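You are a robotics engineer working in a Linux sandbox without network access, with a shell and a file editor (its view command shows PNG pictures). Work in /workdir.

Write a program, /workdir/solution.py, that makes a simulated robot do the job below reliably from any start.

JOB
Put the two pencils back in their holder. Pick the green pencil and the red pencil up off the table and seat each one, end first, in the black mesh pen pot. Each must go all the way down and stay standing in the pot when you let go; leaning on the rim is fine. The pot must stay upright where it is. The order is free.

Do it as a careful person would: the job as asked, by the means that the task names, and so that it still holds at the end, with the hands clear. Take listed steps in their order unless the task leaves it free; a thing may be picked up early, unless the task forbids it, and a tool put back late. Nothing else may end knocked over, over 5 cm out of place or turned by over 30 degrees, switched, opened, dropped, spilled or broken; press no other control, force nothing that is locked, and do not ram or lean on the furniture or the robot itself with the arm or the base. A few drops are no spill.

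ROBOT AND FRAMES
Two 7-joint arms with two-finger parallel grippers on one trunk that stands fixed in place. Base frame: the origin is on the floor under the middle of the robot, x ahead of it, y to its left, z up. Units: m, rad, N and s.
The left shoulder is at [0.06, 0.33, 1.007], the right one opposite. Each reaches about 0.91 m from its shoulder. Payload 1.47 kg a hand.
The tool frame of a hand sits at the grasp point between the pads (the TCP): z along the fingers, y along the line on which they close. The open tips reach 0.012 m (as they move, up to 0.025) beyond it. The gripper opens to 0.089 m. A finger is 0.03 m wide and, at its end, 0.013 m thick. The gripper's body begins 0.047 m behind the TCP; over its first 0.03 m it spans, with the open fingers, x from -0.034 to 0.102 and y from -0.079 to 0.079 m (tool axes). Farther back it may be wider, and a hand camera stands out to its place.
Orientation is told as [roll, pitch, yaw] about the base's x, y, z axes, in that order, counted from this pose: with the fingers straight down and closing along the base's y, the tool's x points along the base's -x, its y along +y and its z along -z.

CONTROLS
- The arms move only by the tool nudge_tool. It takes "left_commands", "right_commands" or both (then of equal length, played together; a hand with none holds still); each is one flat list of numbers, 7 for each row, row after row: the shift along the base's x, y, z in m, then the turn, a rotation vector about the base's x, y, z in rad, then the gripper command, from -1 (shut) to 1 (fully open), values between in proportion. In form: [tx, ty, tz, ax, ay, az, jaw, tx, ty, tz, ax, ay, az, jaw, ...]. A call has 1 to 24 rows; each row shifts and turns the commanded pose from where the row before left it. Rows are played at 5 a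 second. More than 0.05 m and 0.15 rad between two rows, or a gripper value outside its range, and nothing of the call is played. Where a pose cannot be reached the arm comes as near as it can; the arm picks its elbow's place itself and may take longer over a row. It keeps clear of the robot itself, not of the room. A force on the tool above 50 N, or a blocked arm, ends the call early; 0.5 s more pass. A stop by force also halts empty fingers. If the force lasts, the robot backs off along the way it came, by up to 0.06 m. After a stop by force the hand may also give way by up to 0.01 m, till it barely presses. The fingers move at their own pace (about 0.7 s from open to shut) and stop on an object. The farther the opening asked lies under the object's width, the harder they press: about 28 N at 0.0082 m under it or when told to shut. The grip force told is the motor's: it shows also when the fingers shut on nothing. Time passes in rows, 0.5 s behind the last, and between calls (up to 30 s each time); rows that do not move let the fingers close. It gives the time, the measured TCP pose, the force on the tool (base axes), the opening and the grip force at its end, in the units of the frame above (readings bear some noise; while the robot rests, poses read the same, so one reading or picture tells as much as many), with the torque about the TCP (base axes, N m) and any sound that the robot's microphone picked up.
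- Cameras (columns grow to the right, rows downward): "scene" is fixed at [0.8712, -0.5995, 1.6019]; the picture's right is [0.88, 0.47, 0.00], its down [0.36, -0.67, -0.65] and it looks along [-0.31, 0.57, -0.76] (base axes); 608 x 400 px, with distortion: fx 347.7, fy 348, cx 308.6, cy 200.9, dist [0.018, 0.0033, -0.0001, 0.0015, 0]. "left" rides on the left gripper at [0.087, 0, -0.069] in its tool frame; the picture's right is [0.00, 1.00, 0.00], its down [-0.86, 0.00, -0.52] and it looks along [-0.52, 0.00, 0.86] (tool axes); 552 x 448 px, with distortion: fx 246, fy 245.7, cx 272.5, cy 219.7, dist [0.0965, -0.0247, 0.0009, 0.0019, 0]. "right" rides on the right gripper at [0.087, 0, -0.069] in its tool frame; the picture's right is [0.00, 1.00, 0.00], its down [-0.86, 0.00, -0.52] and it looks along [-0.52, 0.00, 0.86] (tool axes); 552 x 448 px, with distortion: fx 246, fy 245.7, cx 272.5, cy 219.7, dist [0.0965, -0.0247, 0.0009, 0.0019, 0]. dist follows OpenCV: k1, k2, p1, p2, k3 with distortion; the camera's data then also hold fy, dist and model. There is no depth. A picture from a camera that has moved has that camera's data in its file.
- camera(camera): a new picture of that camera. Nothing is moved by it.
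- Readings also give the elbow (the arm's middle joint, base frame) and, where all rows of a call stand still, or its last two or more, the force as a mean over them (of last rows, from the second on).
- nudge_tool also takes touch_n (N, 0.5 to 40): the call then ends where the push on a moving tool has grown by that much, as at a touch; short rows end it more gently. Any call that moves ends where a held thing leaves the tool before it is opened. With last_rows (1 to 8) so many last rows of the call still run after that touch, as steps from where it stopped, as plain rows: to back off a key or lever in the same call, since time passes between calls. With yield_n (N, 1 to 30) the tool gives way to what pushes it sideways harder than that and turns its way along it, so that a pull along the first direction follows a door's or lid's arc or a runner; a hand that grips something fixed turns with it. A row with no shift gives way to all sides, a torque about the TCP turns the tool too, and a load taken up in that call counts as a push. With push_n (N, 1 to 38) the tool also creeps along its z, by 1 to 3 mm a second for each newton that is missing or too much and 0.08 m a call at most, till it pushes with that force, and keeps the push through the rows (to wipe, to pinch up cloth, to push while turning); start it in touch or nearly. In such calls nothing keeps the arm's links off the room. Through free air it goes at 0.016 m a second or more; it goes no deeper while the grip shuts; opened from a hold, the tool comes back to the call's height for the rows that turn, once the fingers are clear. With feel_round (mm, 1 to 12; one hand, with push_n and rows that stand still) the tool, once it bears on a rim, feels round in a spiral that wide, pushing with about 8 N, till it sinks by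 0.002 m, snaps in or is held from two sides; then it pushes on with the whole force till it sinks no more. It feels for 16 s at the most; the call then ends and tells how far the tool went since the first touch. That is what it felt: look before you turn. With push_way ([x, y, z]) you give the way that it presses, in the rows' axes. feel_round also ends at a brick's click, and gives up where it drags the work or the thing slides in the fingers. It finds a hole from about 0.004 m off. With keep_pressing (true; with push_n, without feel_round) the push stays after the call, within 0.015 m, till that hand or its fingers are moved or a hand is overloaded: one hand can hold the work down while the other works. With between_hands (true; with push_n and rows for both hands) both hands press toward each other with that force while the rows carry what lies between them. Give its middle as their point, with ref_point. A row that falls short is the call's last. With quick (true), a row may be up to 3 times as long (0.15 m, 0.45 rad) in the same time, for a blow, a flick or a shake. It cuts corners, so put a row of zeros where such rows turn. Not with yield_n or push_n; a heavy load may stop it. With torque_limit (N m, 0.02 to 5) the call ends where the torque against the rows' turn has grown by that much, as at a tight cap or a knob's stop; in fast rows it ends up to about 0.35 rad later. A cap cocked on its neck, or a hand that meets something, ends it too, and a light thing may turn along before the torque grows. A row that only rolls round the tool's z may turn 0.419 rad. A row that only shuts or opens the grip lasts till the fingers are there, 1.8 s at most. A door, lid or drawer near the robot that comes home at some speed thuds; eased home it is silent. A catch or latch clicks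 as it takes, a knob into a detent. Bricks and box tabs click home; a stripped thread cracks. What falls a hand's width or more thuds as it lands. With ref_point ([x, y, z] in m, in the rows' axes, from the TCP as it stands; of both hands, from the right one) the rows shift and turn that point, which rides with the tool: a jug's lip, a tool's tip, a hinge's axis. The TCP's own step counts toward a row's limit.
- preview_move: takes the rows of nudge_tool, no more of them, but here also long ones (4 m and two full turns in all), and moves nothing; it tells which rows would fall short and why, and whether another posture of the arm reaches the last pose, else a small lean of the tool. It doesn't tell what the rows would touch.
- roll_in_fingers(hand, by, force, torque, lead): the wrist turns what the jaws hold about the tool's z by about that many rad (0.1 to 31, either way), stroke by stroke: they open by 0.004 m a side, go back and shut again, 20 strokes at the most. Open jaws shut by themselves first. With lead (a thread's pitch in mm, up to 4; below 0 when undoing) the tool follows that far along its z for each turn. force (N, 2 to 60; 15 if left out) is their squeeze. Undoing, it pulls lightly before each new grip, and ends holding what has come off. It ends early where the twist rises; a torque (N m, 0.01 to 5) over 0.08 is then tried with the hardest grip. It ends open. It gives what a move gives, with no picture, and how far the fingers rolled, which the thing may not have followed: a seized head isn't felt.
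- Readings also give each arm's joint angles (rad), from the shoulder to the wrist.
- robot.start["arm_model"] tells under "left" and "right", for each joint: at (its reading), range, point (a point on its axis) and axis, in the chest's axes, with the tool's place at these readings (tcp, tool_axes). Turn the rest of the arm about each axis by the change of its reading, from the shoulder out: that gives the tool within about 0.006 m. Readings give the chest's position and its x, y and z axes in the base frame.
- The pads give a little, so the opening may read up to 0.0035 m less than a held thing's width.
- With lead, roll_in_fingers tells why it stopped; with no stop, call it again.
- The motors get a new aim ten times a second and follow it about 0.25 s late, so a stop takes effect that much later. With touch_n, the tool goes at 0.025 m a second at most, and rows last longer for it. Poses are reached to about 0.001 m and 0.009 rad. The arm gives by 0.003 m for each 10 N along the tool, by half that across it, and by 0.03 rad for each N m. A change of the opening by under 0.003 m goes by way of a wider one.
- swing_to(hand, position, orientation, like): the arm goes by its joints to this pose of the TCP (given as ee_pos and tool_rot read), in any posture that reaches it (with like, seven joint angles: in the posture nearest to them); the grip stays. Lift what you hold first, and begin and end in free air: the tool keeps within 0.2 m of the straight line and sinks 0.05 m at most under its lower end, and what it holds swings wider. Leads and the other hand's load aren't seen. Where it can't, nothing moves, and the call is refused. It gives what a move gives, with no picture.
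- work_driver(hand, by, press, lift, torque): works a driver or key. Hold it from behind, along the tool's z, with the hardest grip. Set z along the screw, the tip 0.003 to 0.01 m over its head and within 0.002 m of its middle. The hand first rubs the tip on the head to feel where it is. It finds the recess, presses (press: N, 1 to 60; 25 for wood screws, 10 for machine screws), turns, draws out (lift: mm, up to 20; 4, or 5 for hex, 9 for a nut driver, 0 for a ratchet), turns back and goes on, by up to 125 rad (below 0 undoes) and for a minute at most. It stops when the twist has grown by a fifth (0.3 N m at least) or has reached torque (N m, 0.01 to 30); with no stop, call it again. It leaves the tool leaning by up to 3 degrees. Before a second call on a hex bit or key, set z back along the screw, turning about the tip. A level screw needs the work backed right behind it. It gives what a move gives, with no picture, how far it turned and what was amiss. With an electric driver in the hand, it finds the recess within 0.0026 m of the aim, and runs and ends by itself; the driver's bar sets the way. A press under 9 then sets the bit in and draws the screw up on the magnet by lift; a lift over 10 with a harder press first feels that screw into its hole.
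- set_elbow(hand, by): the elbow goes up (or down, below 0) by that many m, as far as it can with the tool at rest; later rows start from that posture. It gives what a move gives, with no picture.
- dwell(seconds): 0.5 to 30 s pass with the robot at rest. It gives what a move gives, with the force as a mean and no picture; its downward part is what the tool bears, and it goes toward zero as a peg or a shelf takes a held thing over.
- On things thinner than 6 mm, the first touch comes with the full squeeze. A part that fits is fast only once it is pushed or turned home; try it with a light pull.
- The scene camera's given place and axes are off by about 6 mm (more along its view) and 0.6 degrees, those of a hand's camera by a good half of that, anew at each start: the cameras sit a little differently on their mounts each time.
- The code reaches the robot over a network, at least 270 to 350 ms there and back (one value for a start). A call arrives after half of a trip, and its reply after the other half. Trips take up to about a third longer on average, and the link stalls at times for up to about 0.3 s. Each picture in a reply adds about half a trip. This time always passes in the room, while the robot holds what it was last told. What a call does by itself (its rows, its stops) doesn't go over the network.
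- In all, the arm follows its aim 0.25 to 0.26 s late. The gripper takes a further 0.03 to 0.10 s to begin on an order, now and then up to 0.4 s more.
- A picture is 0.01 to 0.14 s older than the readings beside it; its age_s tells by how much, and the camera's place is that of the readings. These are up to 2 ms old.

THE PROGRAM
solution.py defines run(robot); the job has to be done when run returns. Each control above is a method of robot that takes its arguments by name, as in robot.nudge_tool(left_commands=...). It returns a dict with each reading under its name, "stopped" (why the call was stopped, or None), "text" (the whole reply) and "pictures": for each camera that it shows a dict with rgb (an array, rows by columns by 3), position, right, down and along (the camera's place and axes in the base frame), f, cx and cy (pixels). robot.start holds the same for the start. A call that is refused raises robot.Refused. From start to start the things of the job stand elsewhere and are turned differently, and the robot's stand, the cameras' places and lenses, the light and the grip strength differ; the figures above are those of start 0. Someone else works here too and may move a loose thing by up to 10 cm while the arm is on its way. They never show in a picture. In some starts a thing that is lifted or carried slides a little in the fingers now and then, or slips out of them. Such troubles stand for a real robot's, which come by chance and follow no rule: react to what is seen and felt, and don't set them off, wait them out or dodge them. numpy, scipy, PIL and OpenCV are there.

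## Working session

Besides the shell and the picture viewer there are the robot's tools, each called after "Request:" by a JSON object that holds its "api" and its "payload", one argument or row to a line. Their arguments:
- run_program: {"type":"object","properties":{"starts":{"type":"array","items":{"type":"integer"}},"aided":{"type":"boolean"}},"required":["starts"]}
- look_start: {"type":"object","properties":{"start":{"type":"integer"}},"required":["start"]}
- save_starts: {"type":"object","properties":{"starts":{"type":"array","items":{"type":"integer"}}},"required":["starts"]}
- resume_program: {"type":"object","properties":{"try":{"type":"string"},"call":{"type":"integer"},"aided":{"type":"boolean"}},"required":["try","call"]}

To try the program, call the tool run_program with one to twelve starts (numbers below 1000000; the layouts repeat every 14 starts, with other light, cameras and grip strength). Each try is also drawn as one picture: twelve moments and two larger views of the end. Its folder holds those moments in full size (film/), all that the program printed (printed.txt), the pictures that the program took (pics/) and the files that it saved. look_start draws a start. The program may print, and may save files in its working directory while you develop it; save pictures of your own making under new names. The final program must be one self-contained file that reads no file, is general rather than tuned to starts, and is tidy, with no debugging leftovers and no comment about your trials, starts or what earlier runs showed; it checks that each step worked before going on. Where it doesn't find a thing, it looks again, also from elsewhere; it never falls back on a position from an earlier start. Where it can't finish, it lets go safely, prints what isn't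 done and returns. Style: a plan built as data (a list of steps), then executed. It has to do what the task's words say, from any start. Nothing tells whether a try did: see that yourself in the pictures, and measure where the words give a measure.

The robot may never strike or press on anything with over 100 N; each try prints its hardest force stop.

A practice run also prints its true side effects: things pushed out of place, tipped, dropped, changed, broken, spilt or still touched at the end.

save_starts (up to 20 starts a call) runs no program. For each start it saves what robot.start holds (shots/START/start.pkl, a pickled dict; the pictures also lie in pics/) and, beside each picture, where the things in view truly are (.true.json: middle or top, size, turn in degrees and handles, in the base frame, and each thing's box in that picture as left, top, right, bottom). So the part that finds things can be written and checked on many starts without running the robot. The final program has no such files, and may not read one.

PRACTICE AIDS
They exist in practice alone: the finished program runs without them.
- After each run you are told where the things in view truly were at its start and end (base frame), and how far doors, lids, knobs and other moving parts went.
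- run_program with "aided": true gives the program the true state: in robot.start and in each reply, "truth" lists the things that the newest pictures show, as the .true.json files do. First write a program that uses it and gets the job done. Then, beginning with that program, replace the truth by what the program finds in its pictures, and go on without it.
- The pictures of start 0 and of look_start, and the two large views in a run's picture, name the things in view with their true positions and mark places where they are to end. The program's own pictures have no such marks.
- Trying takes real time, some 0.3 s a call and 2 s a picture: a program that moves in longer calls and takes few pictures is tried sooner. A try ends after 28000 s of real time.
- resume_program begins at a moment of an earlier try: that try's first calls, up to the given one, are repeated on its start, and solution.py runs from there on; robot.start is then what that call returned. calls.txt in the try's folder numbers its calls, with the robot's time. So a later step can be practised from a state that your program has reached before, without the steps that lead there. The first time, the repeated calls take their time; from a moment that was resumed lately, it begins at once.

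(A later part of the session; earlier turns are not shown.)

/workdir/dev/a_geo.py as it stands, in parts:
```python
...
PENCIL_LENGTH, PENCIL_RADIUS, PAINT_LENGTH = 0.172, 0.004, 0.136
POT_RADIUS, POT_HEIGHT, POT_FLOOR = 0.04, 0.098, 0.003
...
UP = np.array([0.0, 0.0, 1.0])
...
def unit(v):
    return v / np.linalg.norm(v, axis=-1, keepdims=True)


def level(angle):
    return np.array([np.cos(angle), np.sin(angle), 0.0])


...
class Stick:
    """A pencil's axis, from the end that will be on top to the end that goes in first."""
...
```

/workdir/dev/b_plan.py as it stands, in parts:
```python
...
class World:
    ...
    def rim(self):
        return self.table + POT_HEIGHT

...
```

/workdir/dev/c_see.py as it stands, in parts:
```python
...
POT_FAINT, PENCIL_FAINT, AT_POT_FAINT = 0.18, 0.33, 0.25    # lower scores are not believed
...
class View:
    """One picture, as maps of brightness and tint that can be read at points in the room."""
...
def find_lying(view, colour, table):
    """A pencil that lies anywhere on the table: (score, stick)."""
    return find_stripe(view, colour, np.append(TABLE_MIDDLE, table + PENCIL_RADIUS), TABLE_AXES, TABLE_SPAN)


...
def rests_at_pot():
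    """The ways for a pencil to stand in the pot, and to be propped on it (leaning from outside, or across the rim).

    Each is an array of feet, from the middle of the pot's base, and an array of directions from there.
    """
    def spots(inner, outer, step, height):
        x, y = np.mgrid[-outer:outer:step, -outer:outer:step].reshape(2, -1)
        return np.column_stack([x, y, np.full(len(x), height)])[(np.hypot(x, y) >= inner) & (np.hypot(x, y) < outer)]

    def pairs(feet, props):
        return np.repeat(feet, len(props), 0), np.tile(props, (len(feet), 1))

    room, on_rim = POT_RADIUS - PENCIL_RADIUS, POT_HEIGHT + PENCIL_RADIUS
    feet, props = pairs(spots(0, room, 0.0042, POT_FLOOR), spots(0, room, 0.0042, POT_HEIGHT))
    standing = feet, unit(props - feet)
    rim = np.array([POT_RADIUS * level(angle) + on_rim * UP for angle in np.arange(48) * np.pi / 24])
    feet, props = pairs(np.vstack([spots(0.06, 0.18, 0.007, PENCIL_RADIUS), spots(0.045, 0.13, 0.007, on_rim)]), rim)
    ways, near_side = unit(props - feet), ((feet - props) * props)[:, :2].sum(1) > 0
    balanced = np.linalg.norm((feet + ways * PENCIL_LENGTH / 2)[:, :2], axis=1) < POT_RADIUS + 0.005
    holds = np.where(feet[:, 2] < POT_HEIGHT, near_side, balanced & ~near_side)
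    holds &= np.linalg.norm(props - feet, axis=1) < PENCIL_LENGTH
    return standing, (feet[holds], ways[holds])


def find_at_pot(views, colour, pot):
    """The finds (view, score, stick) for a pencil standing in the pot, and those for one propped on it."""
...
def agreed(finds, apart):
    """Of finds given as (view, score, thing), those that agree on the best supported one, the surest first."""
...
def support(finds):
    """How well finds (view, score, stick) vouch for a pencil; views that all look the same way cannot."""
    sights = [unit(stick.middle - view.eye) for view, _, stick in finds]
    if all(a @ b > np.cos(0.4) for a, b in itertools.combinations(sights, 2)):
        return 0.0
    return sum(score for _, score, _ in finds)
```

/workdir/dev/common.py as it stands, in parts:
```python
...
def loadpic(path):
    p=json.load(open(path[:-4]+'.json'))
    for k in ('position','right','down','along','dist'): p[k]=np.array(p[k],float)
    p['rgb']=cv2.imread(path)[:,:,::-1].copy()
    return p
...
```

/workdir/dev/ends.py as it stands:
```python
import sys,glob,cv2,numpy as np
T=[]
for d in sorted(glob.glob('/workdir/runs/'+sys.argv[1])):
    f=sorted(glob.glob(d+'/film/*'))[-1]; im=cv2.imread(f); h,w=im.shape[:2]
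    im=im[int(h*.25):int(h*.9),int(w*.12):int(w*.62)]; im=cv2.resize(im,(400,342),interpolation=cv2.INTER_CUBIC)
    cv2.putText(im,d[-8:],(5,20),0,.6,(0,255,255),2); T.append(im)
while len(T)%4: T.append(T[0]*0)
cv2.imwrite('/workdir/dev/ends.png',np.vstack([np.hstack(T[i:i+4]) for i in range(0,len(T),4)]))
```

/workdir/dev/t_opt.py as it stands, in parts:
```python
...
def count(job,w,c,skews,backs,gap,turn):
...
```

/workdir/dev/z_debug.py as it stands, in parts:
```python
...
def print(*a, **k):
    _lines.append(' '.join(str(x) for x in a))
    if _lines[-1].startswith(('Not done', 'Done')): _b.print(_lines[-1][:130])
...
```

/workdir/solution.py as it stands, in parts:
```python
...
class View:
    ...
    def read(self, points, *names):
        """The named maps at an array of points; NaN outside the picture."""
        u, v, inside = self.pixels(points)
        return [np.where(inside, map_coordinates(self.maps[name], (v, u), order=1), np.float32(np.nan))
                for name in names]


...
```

```bash
cd /workdir; python - <<'E'
import glob,collections
C=collections.Counter(); runs=collections.defaultdict(list)
for d in sorted(glob.glob('runs/02[12]_*')):
    L=open(d+'/printed.txt').read().strip().split('\n')
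    for i,l in enumerate(L):
        if l.startswith('Setback'):
            col,step=L[i-1].split(' pencil: ')
            kind='left the tool' if 'left the tool' in l else l[9:]
            again=any(x.startswith(col) for x in L[i+1:])
            C[step,kind,'again' if again else 'found standing']+=1; runs[d[-3:]].append(step)
for k,v in C.items(): print(v,k)
print(len(runs),dict(runs))
E
cmp solution.py runs/022_start123/solution.py && echo same; head -c 1500 runs/022_start119/calls.txt; python dev/ends.py '022_*'
```

```text
3 ('lower', 'the pencil is not in the fingers', 'found standing')
16 ('carry', 'left the tool', 'again')
1 ('carry', 'left the tool', 'found standing')
2 ('lay_down', 'left the tool', 'again')
1 ('lower', 'the pencil is not in the fingers', 'again')
2 ('approach', 'the way is out of reach', 'again')
4 ('take', 'the pencil is not in the fingers', 'again')
11 {'102': ['lower', 'carry'], '107': ['carry'], '109': ['carry'], '111': ['carry', 'carry'], '112': ['carry', 'carry', 'lay_down', 'lower'], '113': ['carry', 'carry', 'lower', 'approach', 'carry', 'approach'], '114': ['carry', 'lower'], '116': ['carry'], '118': ['take', 'carry'], '119': ['carry', 'take', 'carry', 'take', 'take', 'carry'], '122': ['carry', 'lay_down']}
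same
1 14.0 s swing_to
2 17.9 s swing_to
3 21.7 s swing_to
4 22.0 s camera
5 22.5 s camera
6 23.0 s camera
7 42.2 s swing_to
8 48.4 s swing_to
9 50.6 s nudge_tool
10 51.0 s camera
11 51.5 s camera
12 53.7 s nudge_tool
13 54.9 s nudge_tool
14 59.9 s nudge_tool
15 60.2 s camera
16 60.7 s camera
17 62.7 s nudge_tool
18 63.7 s nudge_tool
19 65.7 s nudge_tool
20 66.0 s camera
21 66.5 s camera
22 68.4 s nudge_tool
23 68.7 s camera
24 69.2 s camera
25 71.4 s nudge_tool
26 72.5 s nudge_tool
27 77.5 s nudge_tool
28 77.8 s camera
29 78.3 s camera
30 82.1 s nudge_tool
31 83.9 s nudge_tool
32 85.5 s nudge_tool
33 85.9 s camera
34 86.6 s preview_move
35 90.6 s nudge_tool
36 92.2 s nudge_tool
37 94.0 s nudge_tool
38 96.2 s swing_to
39 100.8 s swing_to
40 101.2 s camera
41 101.7 s camera
42 102.2 s camera
43 115.0 s swing_to
44 117.2 s swing_to
45 119.4 s nudge_tool
46 119.7 s camera
47 120.2 s camera
48 122.5 s nudge_tool
49 123.5 s nudge_tool
50 128.5 s nudge_tool
51 128.8 s camera
52 129.3 s camera
53 133.0 s nudge_tool
54 134.8 s nudge_tool
55 136.4 s nudge_tool
56 138.2 s nudge_tool
57 141.1 s nudge_tool
58 142.9 s nudge_tool
59 145.0 s swing_to
60 147.7 s swing_to
61 147.9 s camera
62 148.5 s camera
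63 149.0 s camera
64 162.2 s swing_to
65 164.6 s swing_to
66 166.8 s nudge_tool
67 167.1 s camera
68 167.6 s camera
69 169.8 s nudge_tool
70 170.8 s nudge_tool
71 175.9 s nudge_tool
72 176.2 s camera
73 176.7 s camera
74 179.9 s nudge_tool
75 181.8 s nudge_tool
76 183.5 s nudge_tool
77 183.8 s 
```

View /workdir/runs/022_start113/film.png

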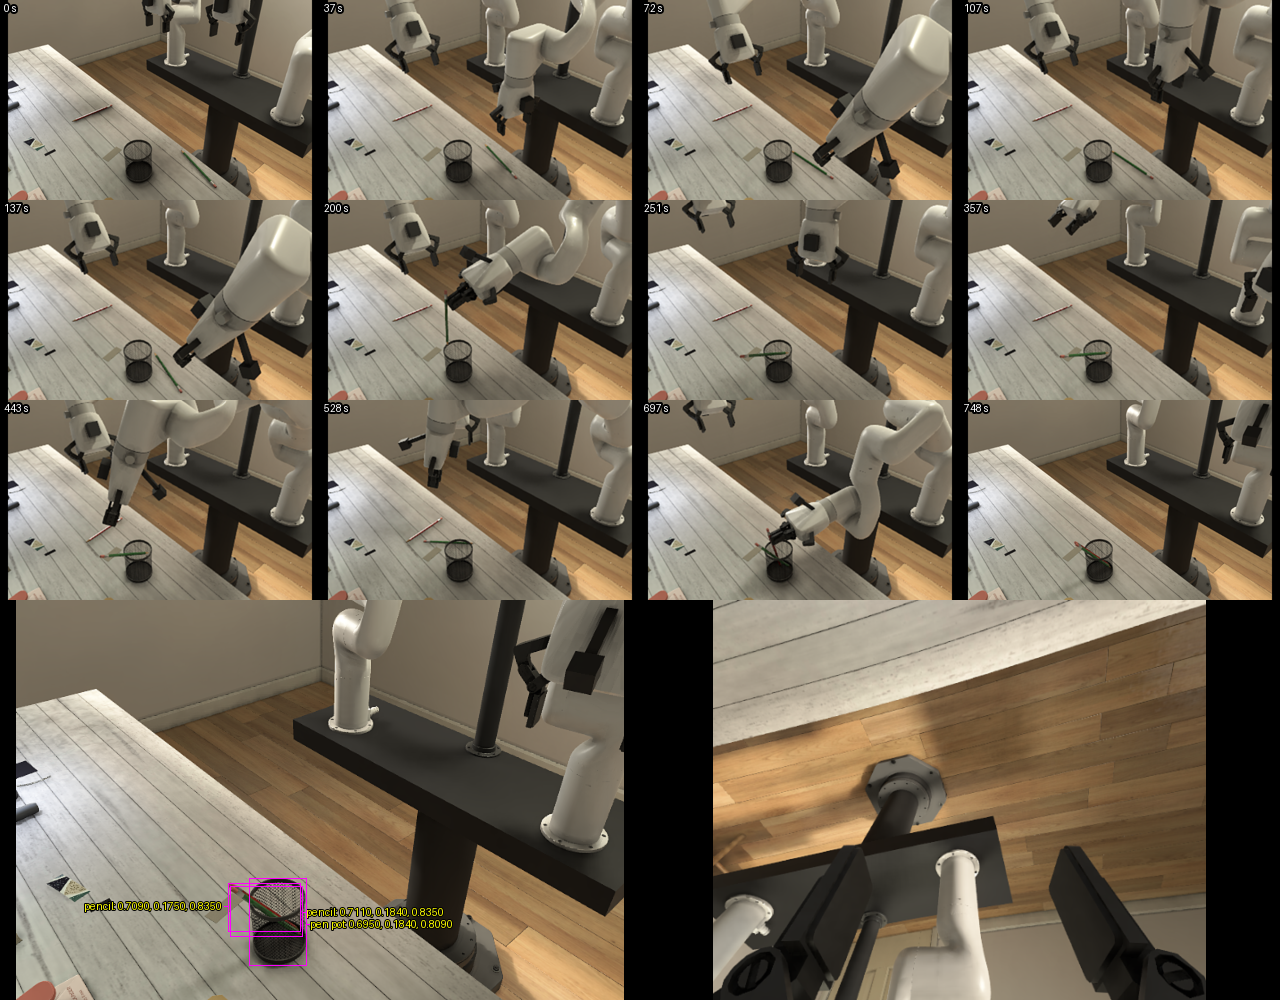

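View /workdir/runs/022_start119/film.png

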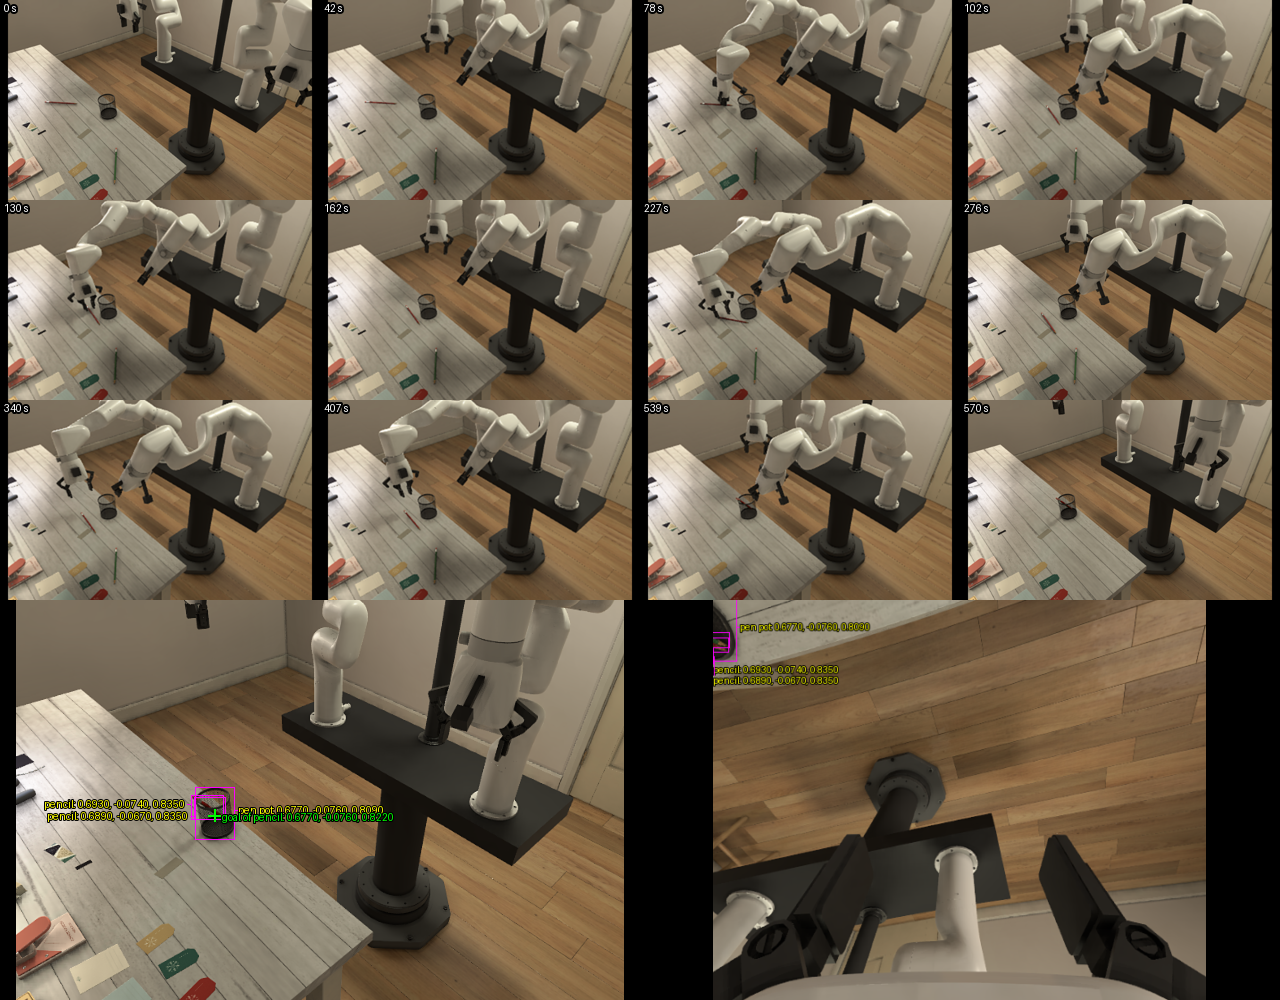

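View /workdir/dev/ends.png

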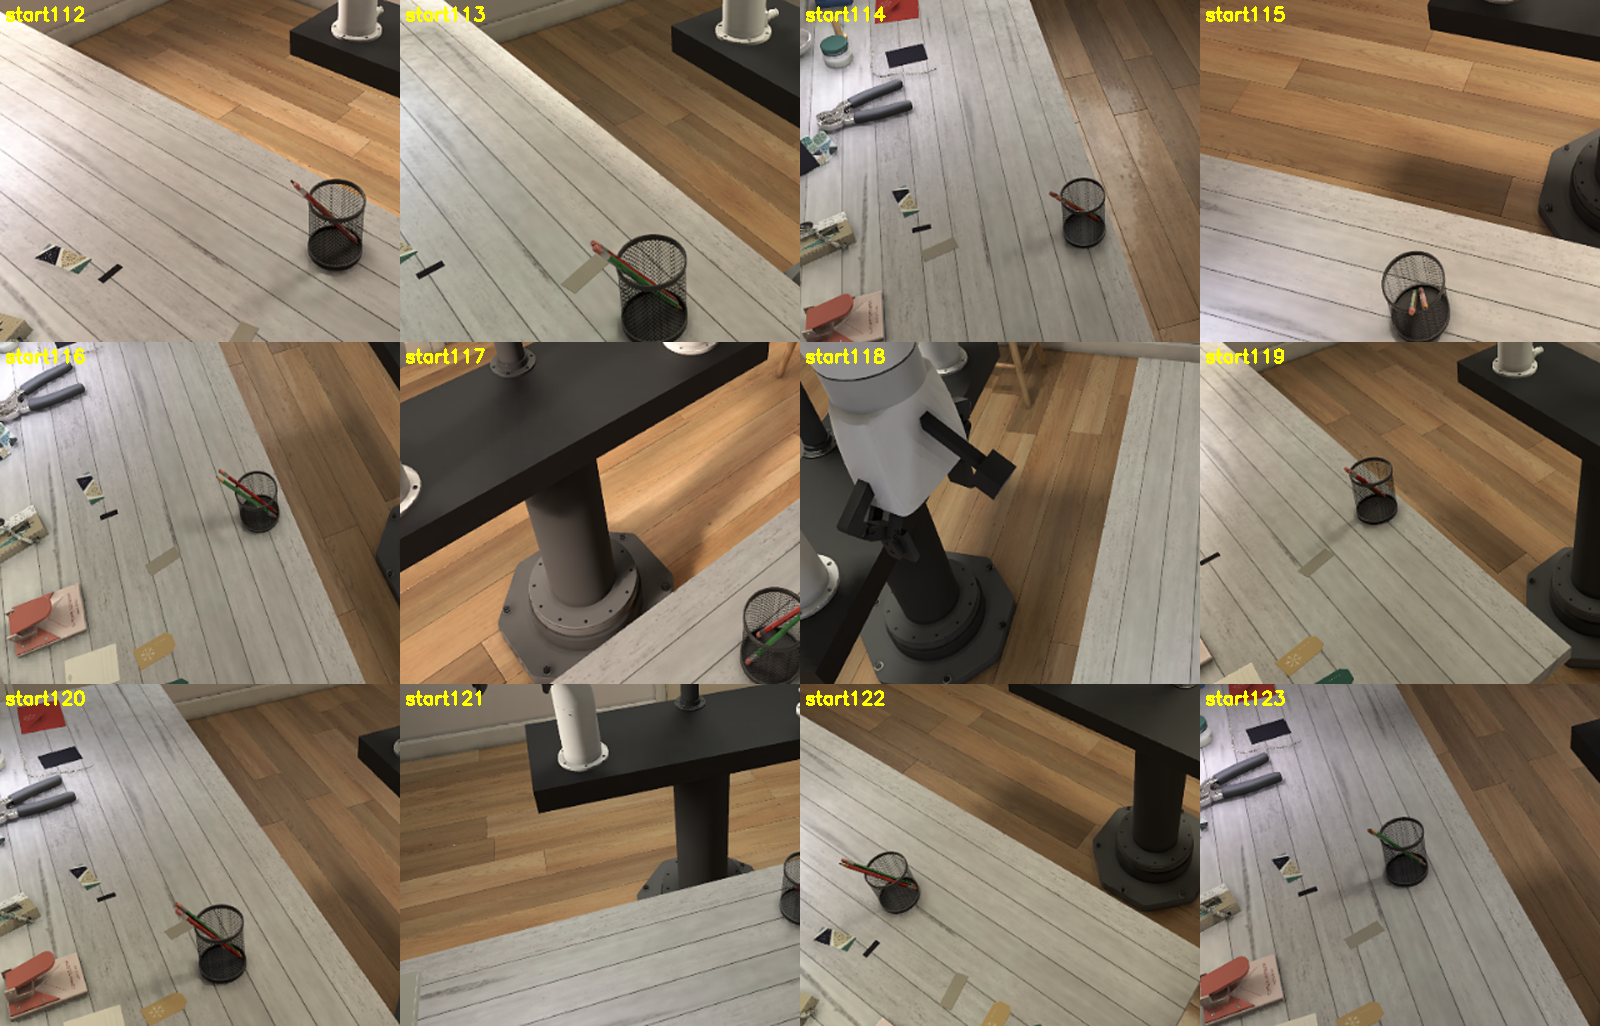

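```bash
cd /workdir; awk '$2>185 && $2<262' runs/022_start113/calls.txt | tr '\n' ';'; echo; ls runs/022_start113/pics/*.png | xargs -n1 basename | tr '\n' ' '; cat dev/mont.py; grep -c camera runs/022_start113/calls.txt; awk '$2<200' runs/022_start113/calls.txt | grep -c camera
```

```text
77 185.1 s nudge_tool;78 185.4 s camera;79 186.0 s camera;80 189.5 s nudge_tool;81 191.1 s nudge_tool;82 192.7 s nudge_tool;83 193.1 s camera;84 193.9 s preview_move;85 199.7 s nudge_tool;86 200.1 s camera;87 200.9 s camera;88 201.7 s preview_move;89 204.8 s nudge_tool;90 205.2 s camera;91 206.5 s nudge_tool;92 209.9 s nudge_tool;93 211.6 s nudge_tool;94 213.4 s nudge_tool;95 216.4 s swing_to;96 219.1 s swing_to;97 220.4 s swing_to;98 220.8 s camera;99 221.3 s camera;100 221.9 s camera;101 234.4 s swing_to;102 236.0 s swing_to;103 236.4 s camera;104 236.9 s camera;105 250.5 s swing_to;106 257.2 s swing_to;107 260.1 s nudge_tool;108 260.4 s camera;109 261.0 s camera;
000_left.png 000_right.png 000_scene.png 005_left.png 006_right.png 012_left.png 013_right.png 018_left.png 019_right.png 021_left.png 022_right.png 028_left.png 029_right.png 034_right.png 044_left.png 046_right.png 047_scene.png 051_left.png 052_right.png 058_left.png 059_right.png 064_left.png 065_right.png 070_right.png 080_left.png 081_right.png 082_scene.png 086_left.png 087_right.png 092_left.png 093_right.png 098_left.png 099_right.png 104_right.png 108_right.png 109_right.png 112_right.png 121_left.png 122_right.png 123_scene.png 127_left.png 128_right.png 133_left.png 134_right.png 139_left.png 140_right.png 141_scene.png 146_left.png 147_right.png 151_left.png 152_right.png 156_left.png 157_right.png 161_left.png 162_right.png 167_right.png 168_left.png 172_right.png 173_left.png 178_left.png 186_left.png 187_right.png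 188_scene.png 192_left.png 193_right.png 198_left.png 199_right.png 200_scene.png 203_left.png 204_right.png 209_left.png 210_right.png 212_left.png 213_right.png 217_left.png 218_right.png 222_left.png 223_right.png 228_left.png 229_right.png 244_left.png 245_right.png 246_scene.png 249_left.png 250_right.png 254_left.png 255_right.png 260_left.png 261_right.png 265_right.png 268_right.png 273_right.png 277_right.png 284_left.png 285_right.png 286_scene.png 289_left.png 290_right.png 294_left.png 295_right.png 300_left.png 301_right.png 305_right.png 308_right.png 312_right.png 317_right.png 324_left.png 325_right.png 326_scene.png 330_left.png 331_right.png import sys,glob,cv2,numpy as np,os
d=sys.argv[1]; fs=sorted(glob.glob(f'/workdir/runs/{d}*/pics/*.png'))
fs=[f for f in fs if not os.path.basename(f).startswith('000')]
if len(sys.argv)>2:
    lo,hi=map(int,sys.argv[2].split('-')); fs=[f for f in fs if lo<=int(os.path.basename(f)[:3])<=hi]
cols=int(sys.argv[3]) if len(sys.argv)>3 else 3
sc=float(sys.argv[4]) if len(sys.argv)>4 else 1
ims=[]
for f in fs:
    im=cv2.imread(f); c=np.zeros((448,552,3),np.uint8)
    if im.shape[1]>552: im=cv2.resize(im,(552,363),interpolation=cv2.INTER_AREA)
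    c[:im.shape[0],:im.shape[1]]=im; cv2.putText(c,os.path.basename(f)[:-4],(5,20),0,0.7,(0,255,255),2); ims.append(c)
while len(ims)%cols: ims.append(ims[0]*0)
m=np.vstack([np.hstack(ims[i:i+cols]) for i in range(0,len(ims),cols)])
cv2.imwrite('/workdir/m0.png',cv2.resize(m,None,fx=sc,fy=sc,interpolation=cv2.INTER_AREA))
108
31
```

```bash
cd /workdir; python dev/mont.py 022_start113 104-128 3 0.9; python - <<'E'
import cv2,glob,numpy as np
T=[]
for d in ('021_start104','022_start118','022_start121'):
    T.append(cv2.imread(sorted(glob.glob(f'/workdir/runs/{d}/film/*'))[-1]))
cv2.imwrite('/workdir/dev/ends.png',np.hstack(T))
E
```

```text
(no output)
```

View /workdir/m0.png

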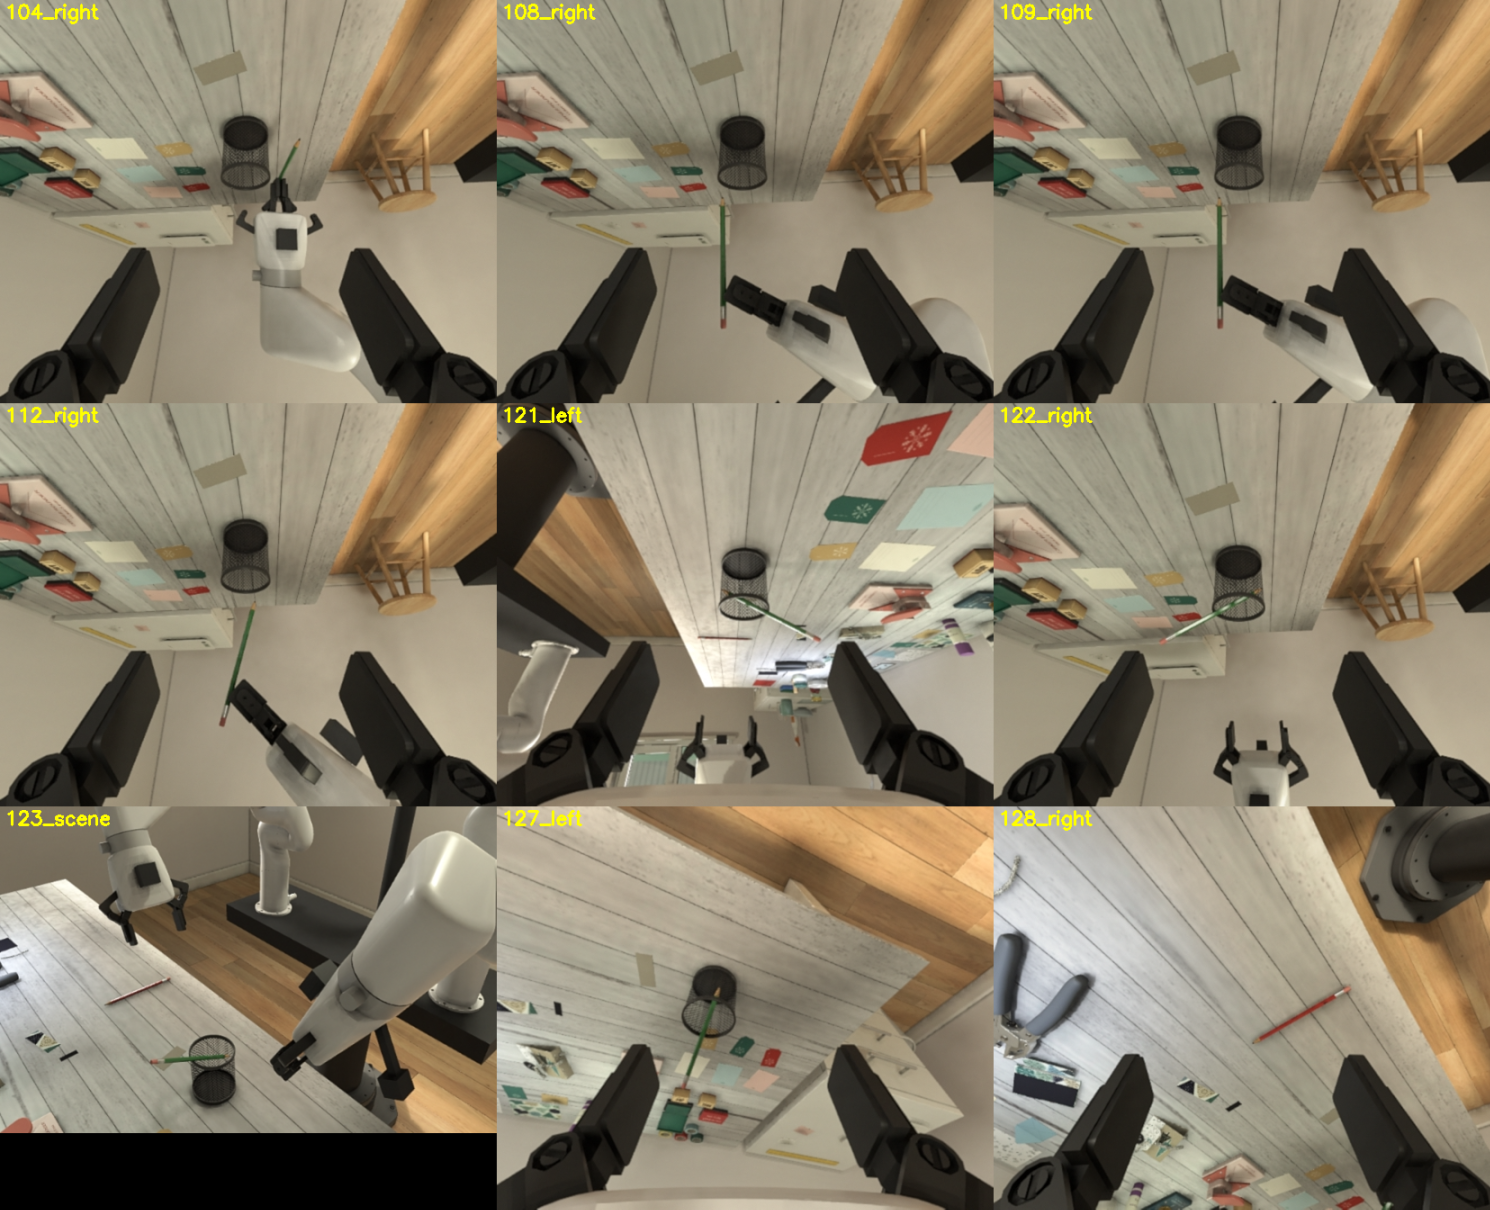

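View /workdir/dev/ends.png

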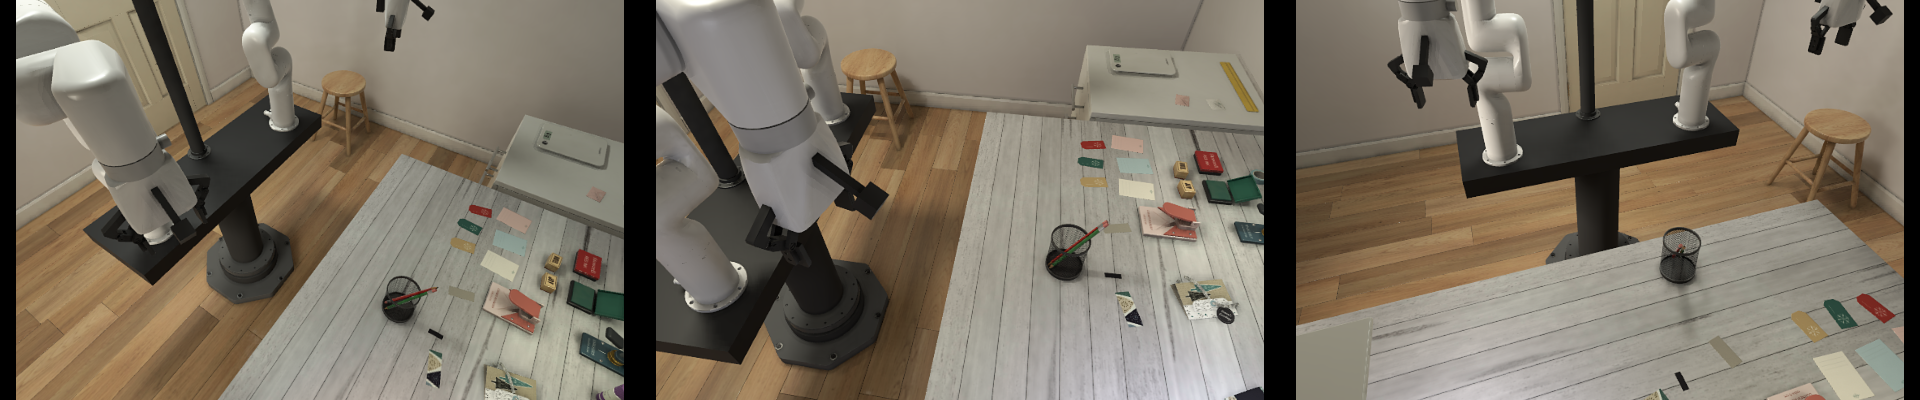

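```bash
cd /workdir/dev; cat t_plan.py | head -20; cat common.py; cat > t_hung.py <<'E'
from t_plan import *
import glob
np.set_printoptions(precision=3,suppress=True)
d='/workdir/runs/022_start113/pics/'
def V(n): return View(n[4:],loadpic(d+n+'.png'))
pot=np.array([.699,.185,.76])
for names in (['121_left','122_right','123_scene'],['121_left','122_right','123_scene','127_left','128_right'],['139_left','140_right','141_scene'],['186_left','187_right','188_scene'],['198_left','199_right','200_scene']):
    views=[V(n) for n in names]
    st,pr=find_at_pot(views,'green',pot)
    ly=agreed([f for f in ((v,*find_lying(v,'green',.76)) for v in views) if f[1]>PENCIL_FAINT],Stick.distance_to)
    print(names[0],len(names),'lying %.2f standing %.2f propped %.2f'%(support(ly),support(st),support(pr)),pr and (pr[0][2].foot-pot,pr[0][2].way))
E
python t_hung.py
```

```text
from common import *
exec(''.join(open(f).read() for f in ('a_geo.py','b_plan.py','c_see.py','d_body.py','e_job.py')))
import time,sys
@functools.cache
def table_map_of(i): return TableMap([View(*e) for e in start(i)['pictures'].items()],.76)
def world_of(i):
    T=json.load(open(f'/workdir/shots/{i%14}/pics/000_scene.true.json'))['things']
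    P=[o for o in T if o['name']=='pencil']; pot=[o for o in T if o['name']=='pen pot'][0]
    w=World(table_map_of(i%14),pot=np.array(pot['centre'][:2]+[0.76]))
    for c,o in zip(('green','red'),P): w.lying[c]=Stick.around(np.array(o['centre']),level(np.radians(o['yaw'])))
    return w
class R:
    def __init__(s,i): s.start=start(i)
def stand(w,c,heading):
    a=level(heading); foot=w.pot-0.025*a+0.003*UP; rim=w.pot+0.034*a+0.098*UP
    w.standing[c]=Stick(foot+0.172*unit(rim-foot),foot); w.lying.pop(c,None)
def show(r): return f'cost {r.cost:.1f} {r.hand} tilt {r.grasp.tilt} flip {r.grasp.flip} back {r.grasp.back} skew {r.grasp.skew} '+(f'head {r.goal.heading:.2f} {r.goal.lean} {r.goal.aside}' if isinstance(r.goal,Seat) else f'rest {r.goal.place.middle[:2].round(2)} {r.goal.heading:.1f}')
if __name__=='__main__':
  for i in map(int,sys.argv[1:]) if len(sys.argv)>1 else range(14):
    job=Job(R(i)); w=job.world=world_of(i)
import json, pickle, numpy as np, cv2
np.set_printoptions(precision=4,suppress=True,linewidth=160)
def loadpic(path):
    p=json.load(open(path[:-4]+'.json'))
    for k in ('position','right','down','along','dist'): p[k]=np.array(p[k],float)
    p['rgb']=cv2.imread(path)[:,:,::-1].copy()
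    return p
def start(i): return pickle.load(open(f'/workdir/shots/{i}/start.pkl','rb'))
def truth(i):
    t={}
    for c in ('scene','left','right'):
        for o in json.load(open(f'/workdir/shots/{i}/pics/000_{c}.true.json'))['things']:
            t[(o['name'],tuple(o['centre']))]=o
    return list(t.values())
def proj(p,X):
    X=np.asarray(X,float); d=X-p['position']
    z=d@p['along']; x=d@p['right']/z; y=d@p['down']/z
    k1,k2,p1,p2,k3=p['dist']; r2=x*x+y*y; f=1+r2*(k1+r2*(k2+r2*k3))
    return np.stack([p['f']*(x*f+2*p1*x*y+p2*(r2+2*x*x))+p['cx'],p['fy']*(y*f+p1*(r2+2*y*y)+2*p2*x*y)+p['cy']],-1)
def ray(p,uv):
    K=np.array([[p['f'],0,p['cx']],[0,p['fy'],p['cy']],[0,0,1]])
    n=cv2.undistortPoints(np.array(uv,float).reshape(-1,1,2),K,np.array(p['dist'],float)).reshape(-1,2)
    return n[:,:1]*p['right']+n[:,1:]*p['down']+p['along']
def hit(p,uv,ax,val):
    r=ray(p,uv); return p['position']+r*((val-p['position'][ax])/r[:,ax])[:,None]
def tri(ps,uvs):
    A=np.zeros((3,3));b=np.zeros(3)
    for p,uv in zip(ps,uvs):
        r=ray(p,uv)[0]; r/=np.linalg.norm(r); M=np.eye(3)-np.outer(r,r); A+=M; b+=M@p['position']
    return np.linalg.solve(A,b)
121_left 3 lying 0.00 standing 0.00 propped 1.36 (array([-0.039,  0.066,  0.102]), array([-0.767,  0.641,  0.   ]))
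121_left 5 lying 0.00 standing 0.00 propped 1.36 (array([-0.039,  0.066,  0.102]), array([-0.767,  0.641,  0.   ]))
139_left 3 lying 0.00 standing 0.00 propped 0.00 (array([-0.053, -0.053,  0.102]), array([-0.847, -0.532,  0.   ]))
186_left 3 lying 0.00 standing 0.00 propped 1.37 (array([-0.039,  0.066,  0.102]), array([-0.767,  0.641,  0.   ]))
198_left 3 lying 0.00 standing 0.00 propped 1.36 (array([-0.039,  0.066,  0.102]), array([-0.767,  0.641,  0.   ]))
```

```bash
cd /workdir/dev; mkdir -p old/v022 && cp a_geo.py b_plan.py c_see.py d_body.py e_job.py old/v022/ && cp ../solution.py old/v022/solution_24of24.py
python - <<'E'
def sub(f,a,b):
    s=open(f).read(); assert s.count(a)==1,(f,a,s.count(a)); open(f,'w').write(s.replace(a,b))
sub('c_see.py','''    """The ways for a pencil to stand in the pot, and to be propped on it (leaning from outside, or across the rim).

    Each is an array of feet, from the middle of the pot's base, and an array of directions from there.
    """''','''    """The ways for a pencil to stand in the pot, and those for it to be propped on the rim.

    A propped one leans on the pot from outside, lies across it, or is caught half way in with its foot on the wall.
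    Each set is an array of feet, from the middle of the pot's base, and an array of directions from there.
    """''')
sub('c_see.py','''    rim = np.array([POT_RADIUS * level(angle) + on_rim * UP for angle in np.arange(48) * np.pi / 24])
    feet, props = pairs(np.vstack([spots(0.06, 0.18, 0.007, PENCIL_RADIUS), spots(0.045, 0.13, 0.007, on_rim)]), rim)
    ways, near_side = unit(props - feet), ((feet - props) * props)[:, :2].sum(1) > 0
    balanced = np.linalg.norm((feet + ways * PENCIL_LENGTH / 2)[:, :2], axis=1) < POT_RADIUS + 0.005
    holds = np.where(feet[:, 2] < POT_HEIGHT, near_side, balanced & ~near_side)
''','''    ring = np.array([level(angle) for angle in np.arange(48) * np.pi / 24])
    on_wall = [room * ring + height * UP for height in np.arange(0.05, POT_HEIGHT, 0.005)]
    feet = np.vstack([spots(0.06, 0.18, 0.007, PENCIL_RADIUS), spots(0.045, 0.13, 0.007, on_rim), *on_wall])
    feet, props = pairs(feet, POT_RADIUS * ring + on_rim * UP)
    ways, near_side = unit(props - feet), ((feet - props) * props)[:, :2].sum(1) > 0
    overhang = np.linalg.norm((feet + ways * PENCIL_LENGTH / 2)[:, :2], axis=1) - POT_RADIUS
    holds = np.select([feet[:, 2] == PENCIL_RADIUS, feet[:, 2] == on_rim],
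                      [near_side, ~near_side & (overhang < 0.005)], overhang < 0.015)
''')
E
cat >> t_hung.py <<'E'
print([len(x[0]) for x in rests_at_pot()])
E
time python t_hung.py; cd ..; python dev/mont.py 022_start113 146-229 6 0.5
```

```text
121_left 3 lying 0.00 standing 0.00 propped 2.04 (array([-0.036, -0.005,  0.055]), array([-0.848, -0.053, -0.527]))
121_left 5 lying 0.00 standing 0.00 propped 2.89 (array([-0.036,  0.   ,  0.055]), array([-0.851,  0.   , -0.526]))
139_left 3 lying 0.00 standing 0.00 propped 2.10 (array([-0.036,  0.   ,  0.055]), array([-0.851,  0.   , -0.526]))
186_left 3 lying 0.00 standing 0.00 propped 2.01 (array([-0.036, -0.005,  0.055]), array([-0.848, -0.053, -0.527]))
198_left 3 lying 0.00 standing 0.00 propped 2.04 (array([-0.036, -0.005,  0.055]), array([-0.848, -0.053, -0.527]))
[51984, 67119]
real	0m16.963s
user	0m20.283s
sys	0m1.350s
```

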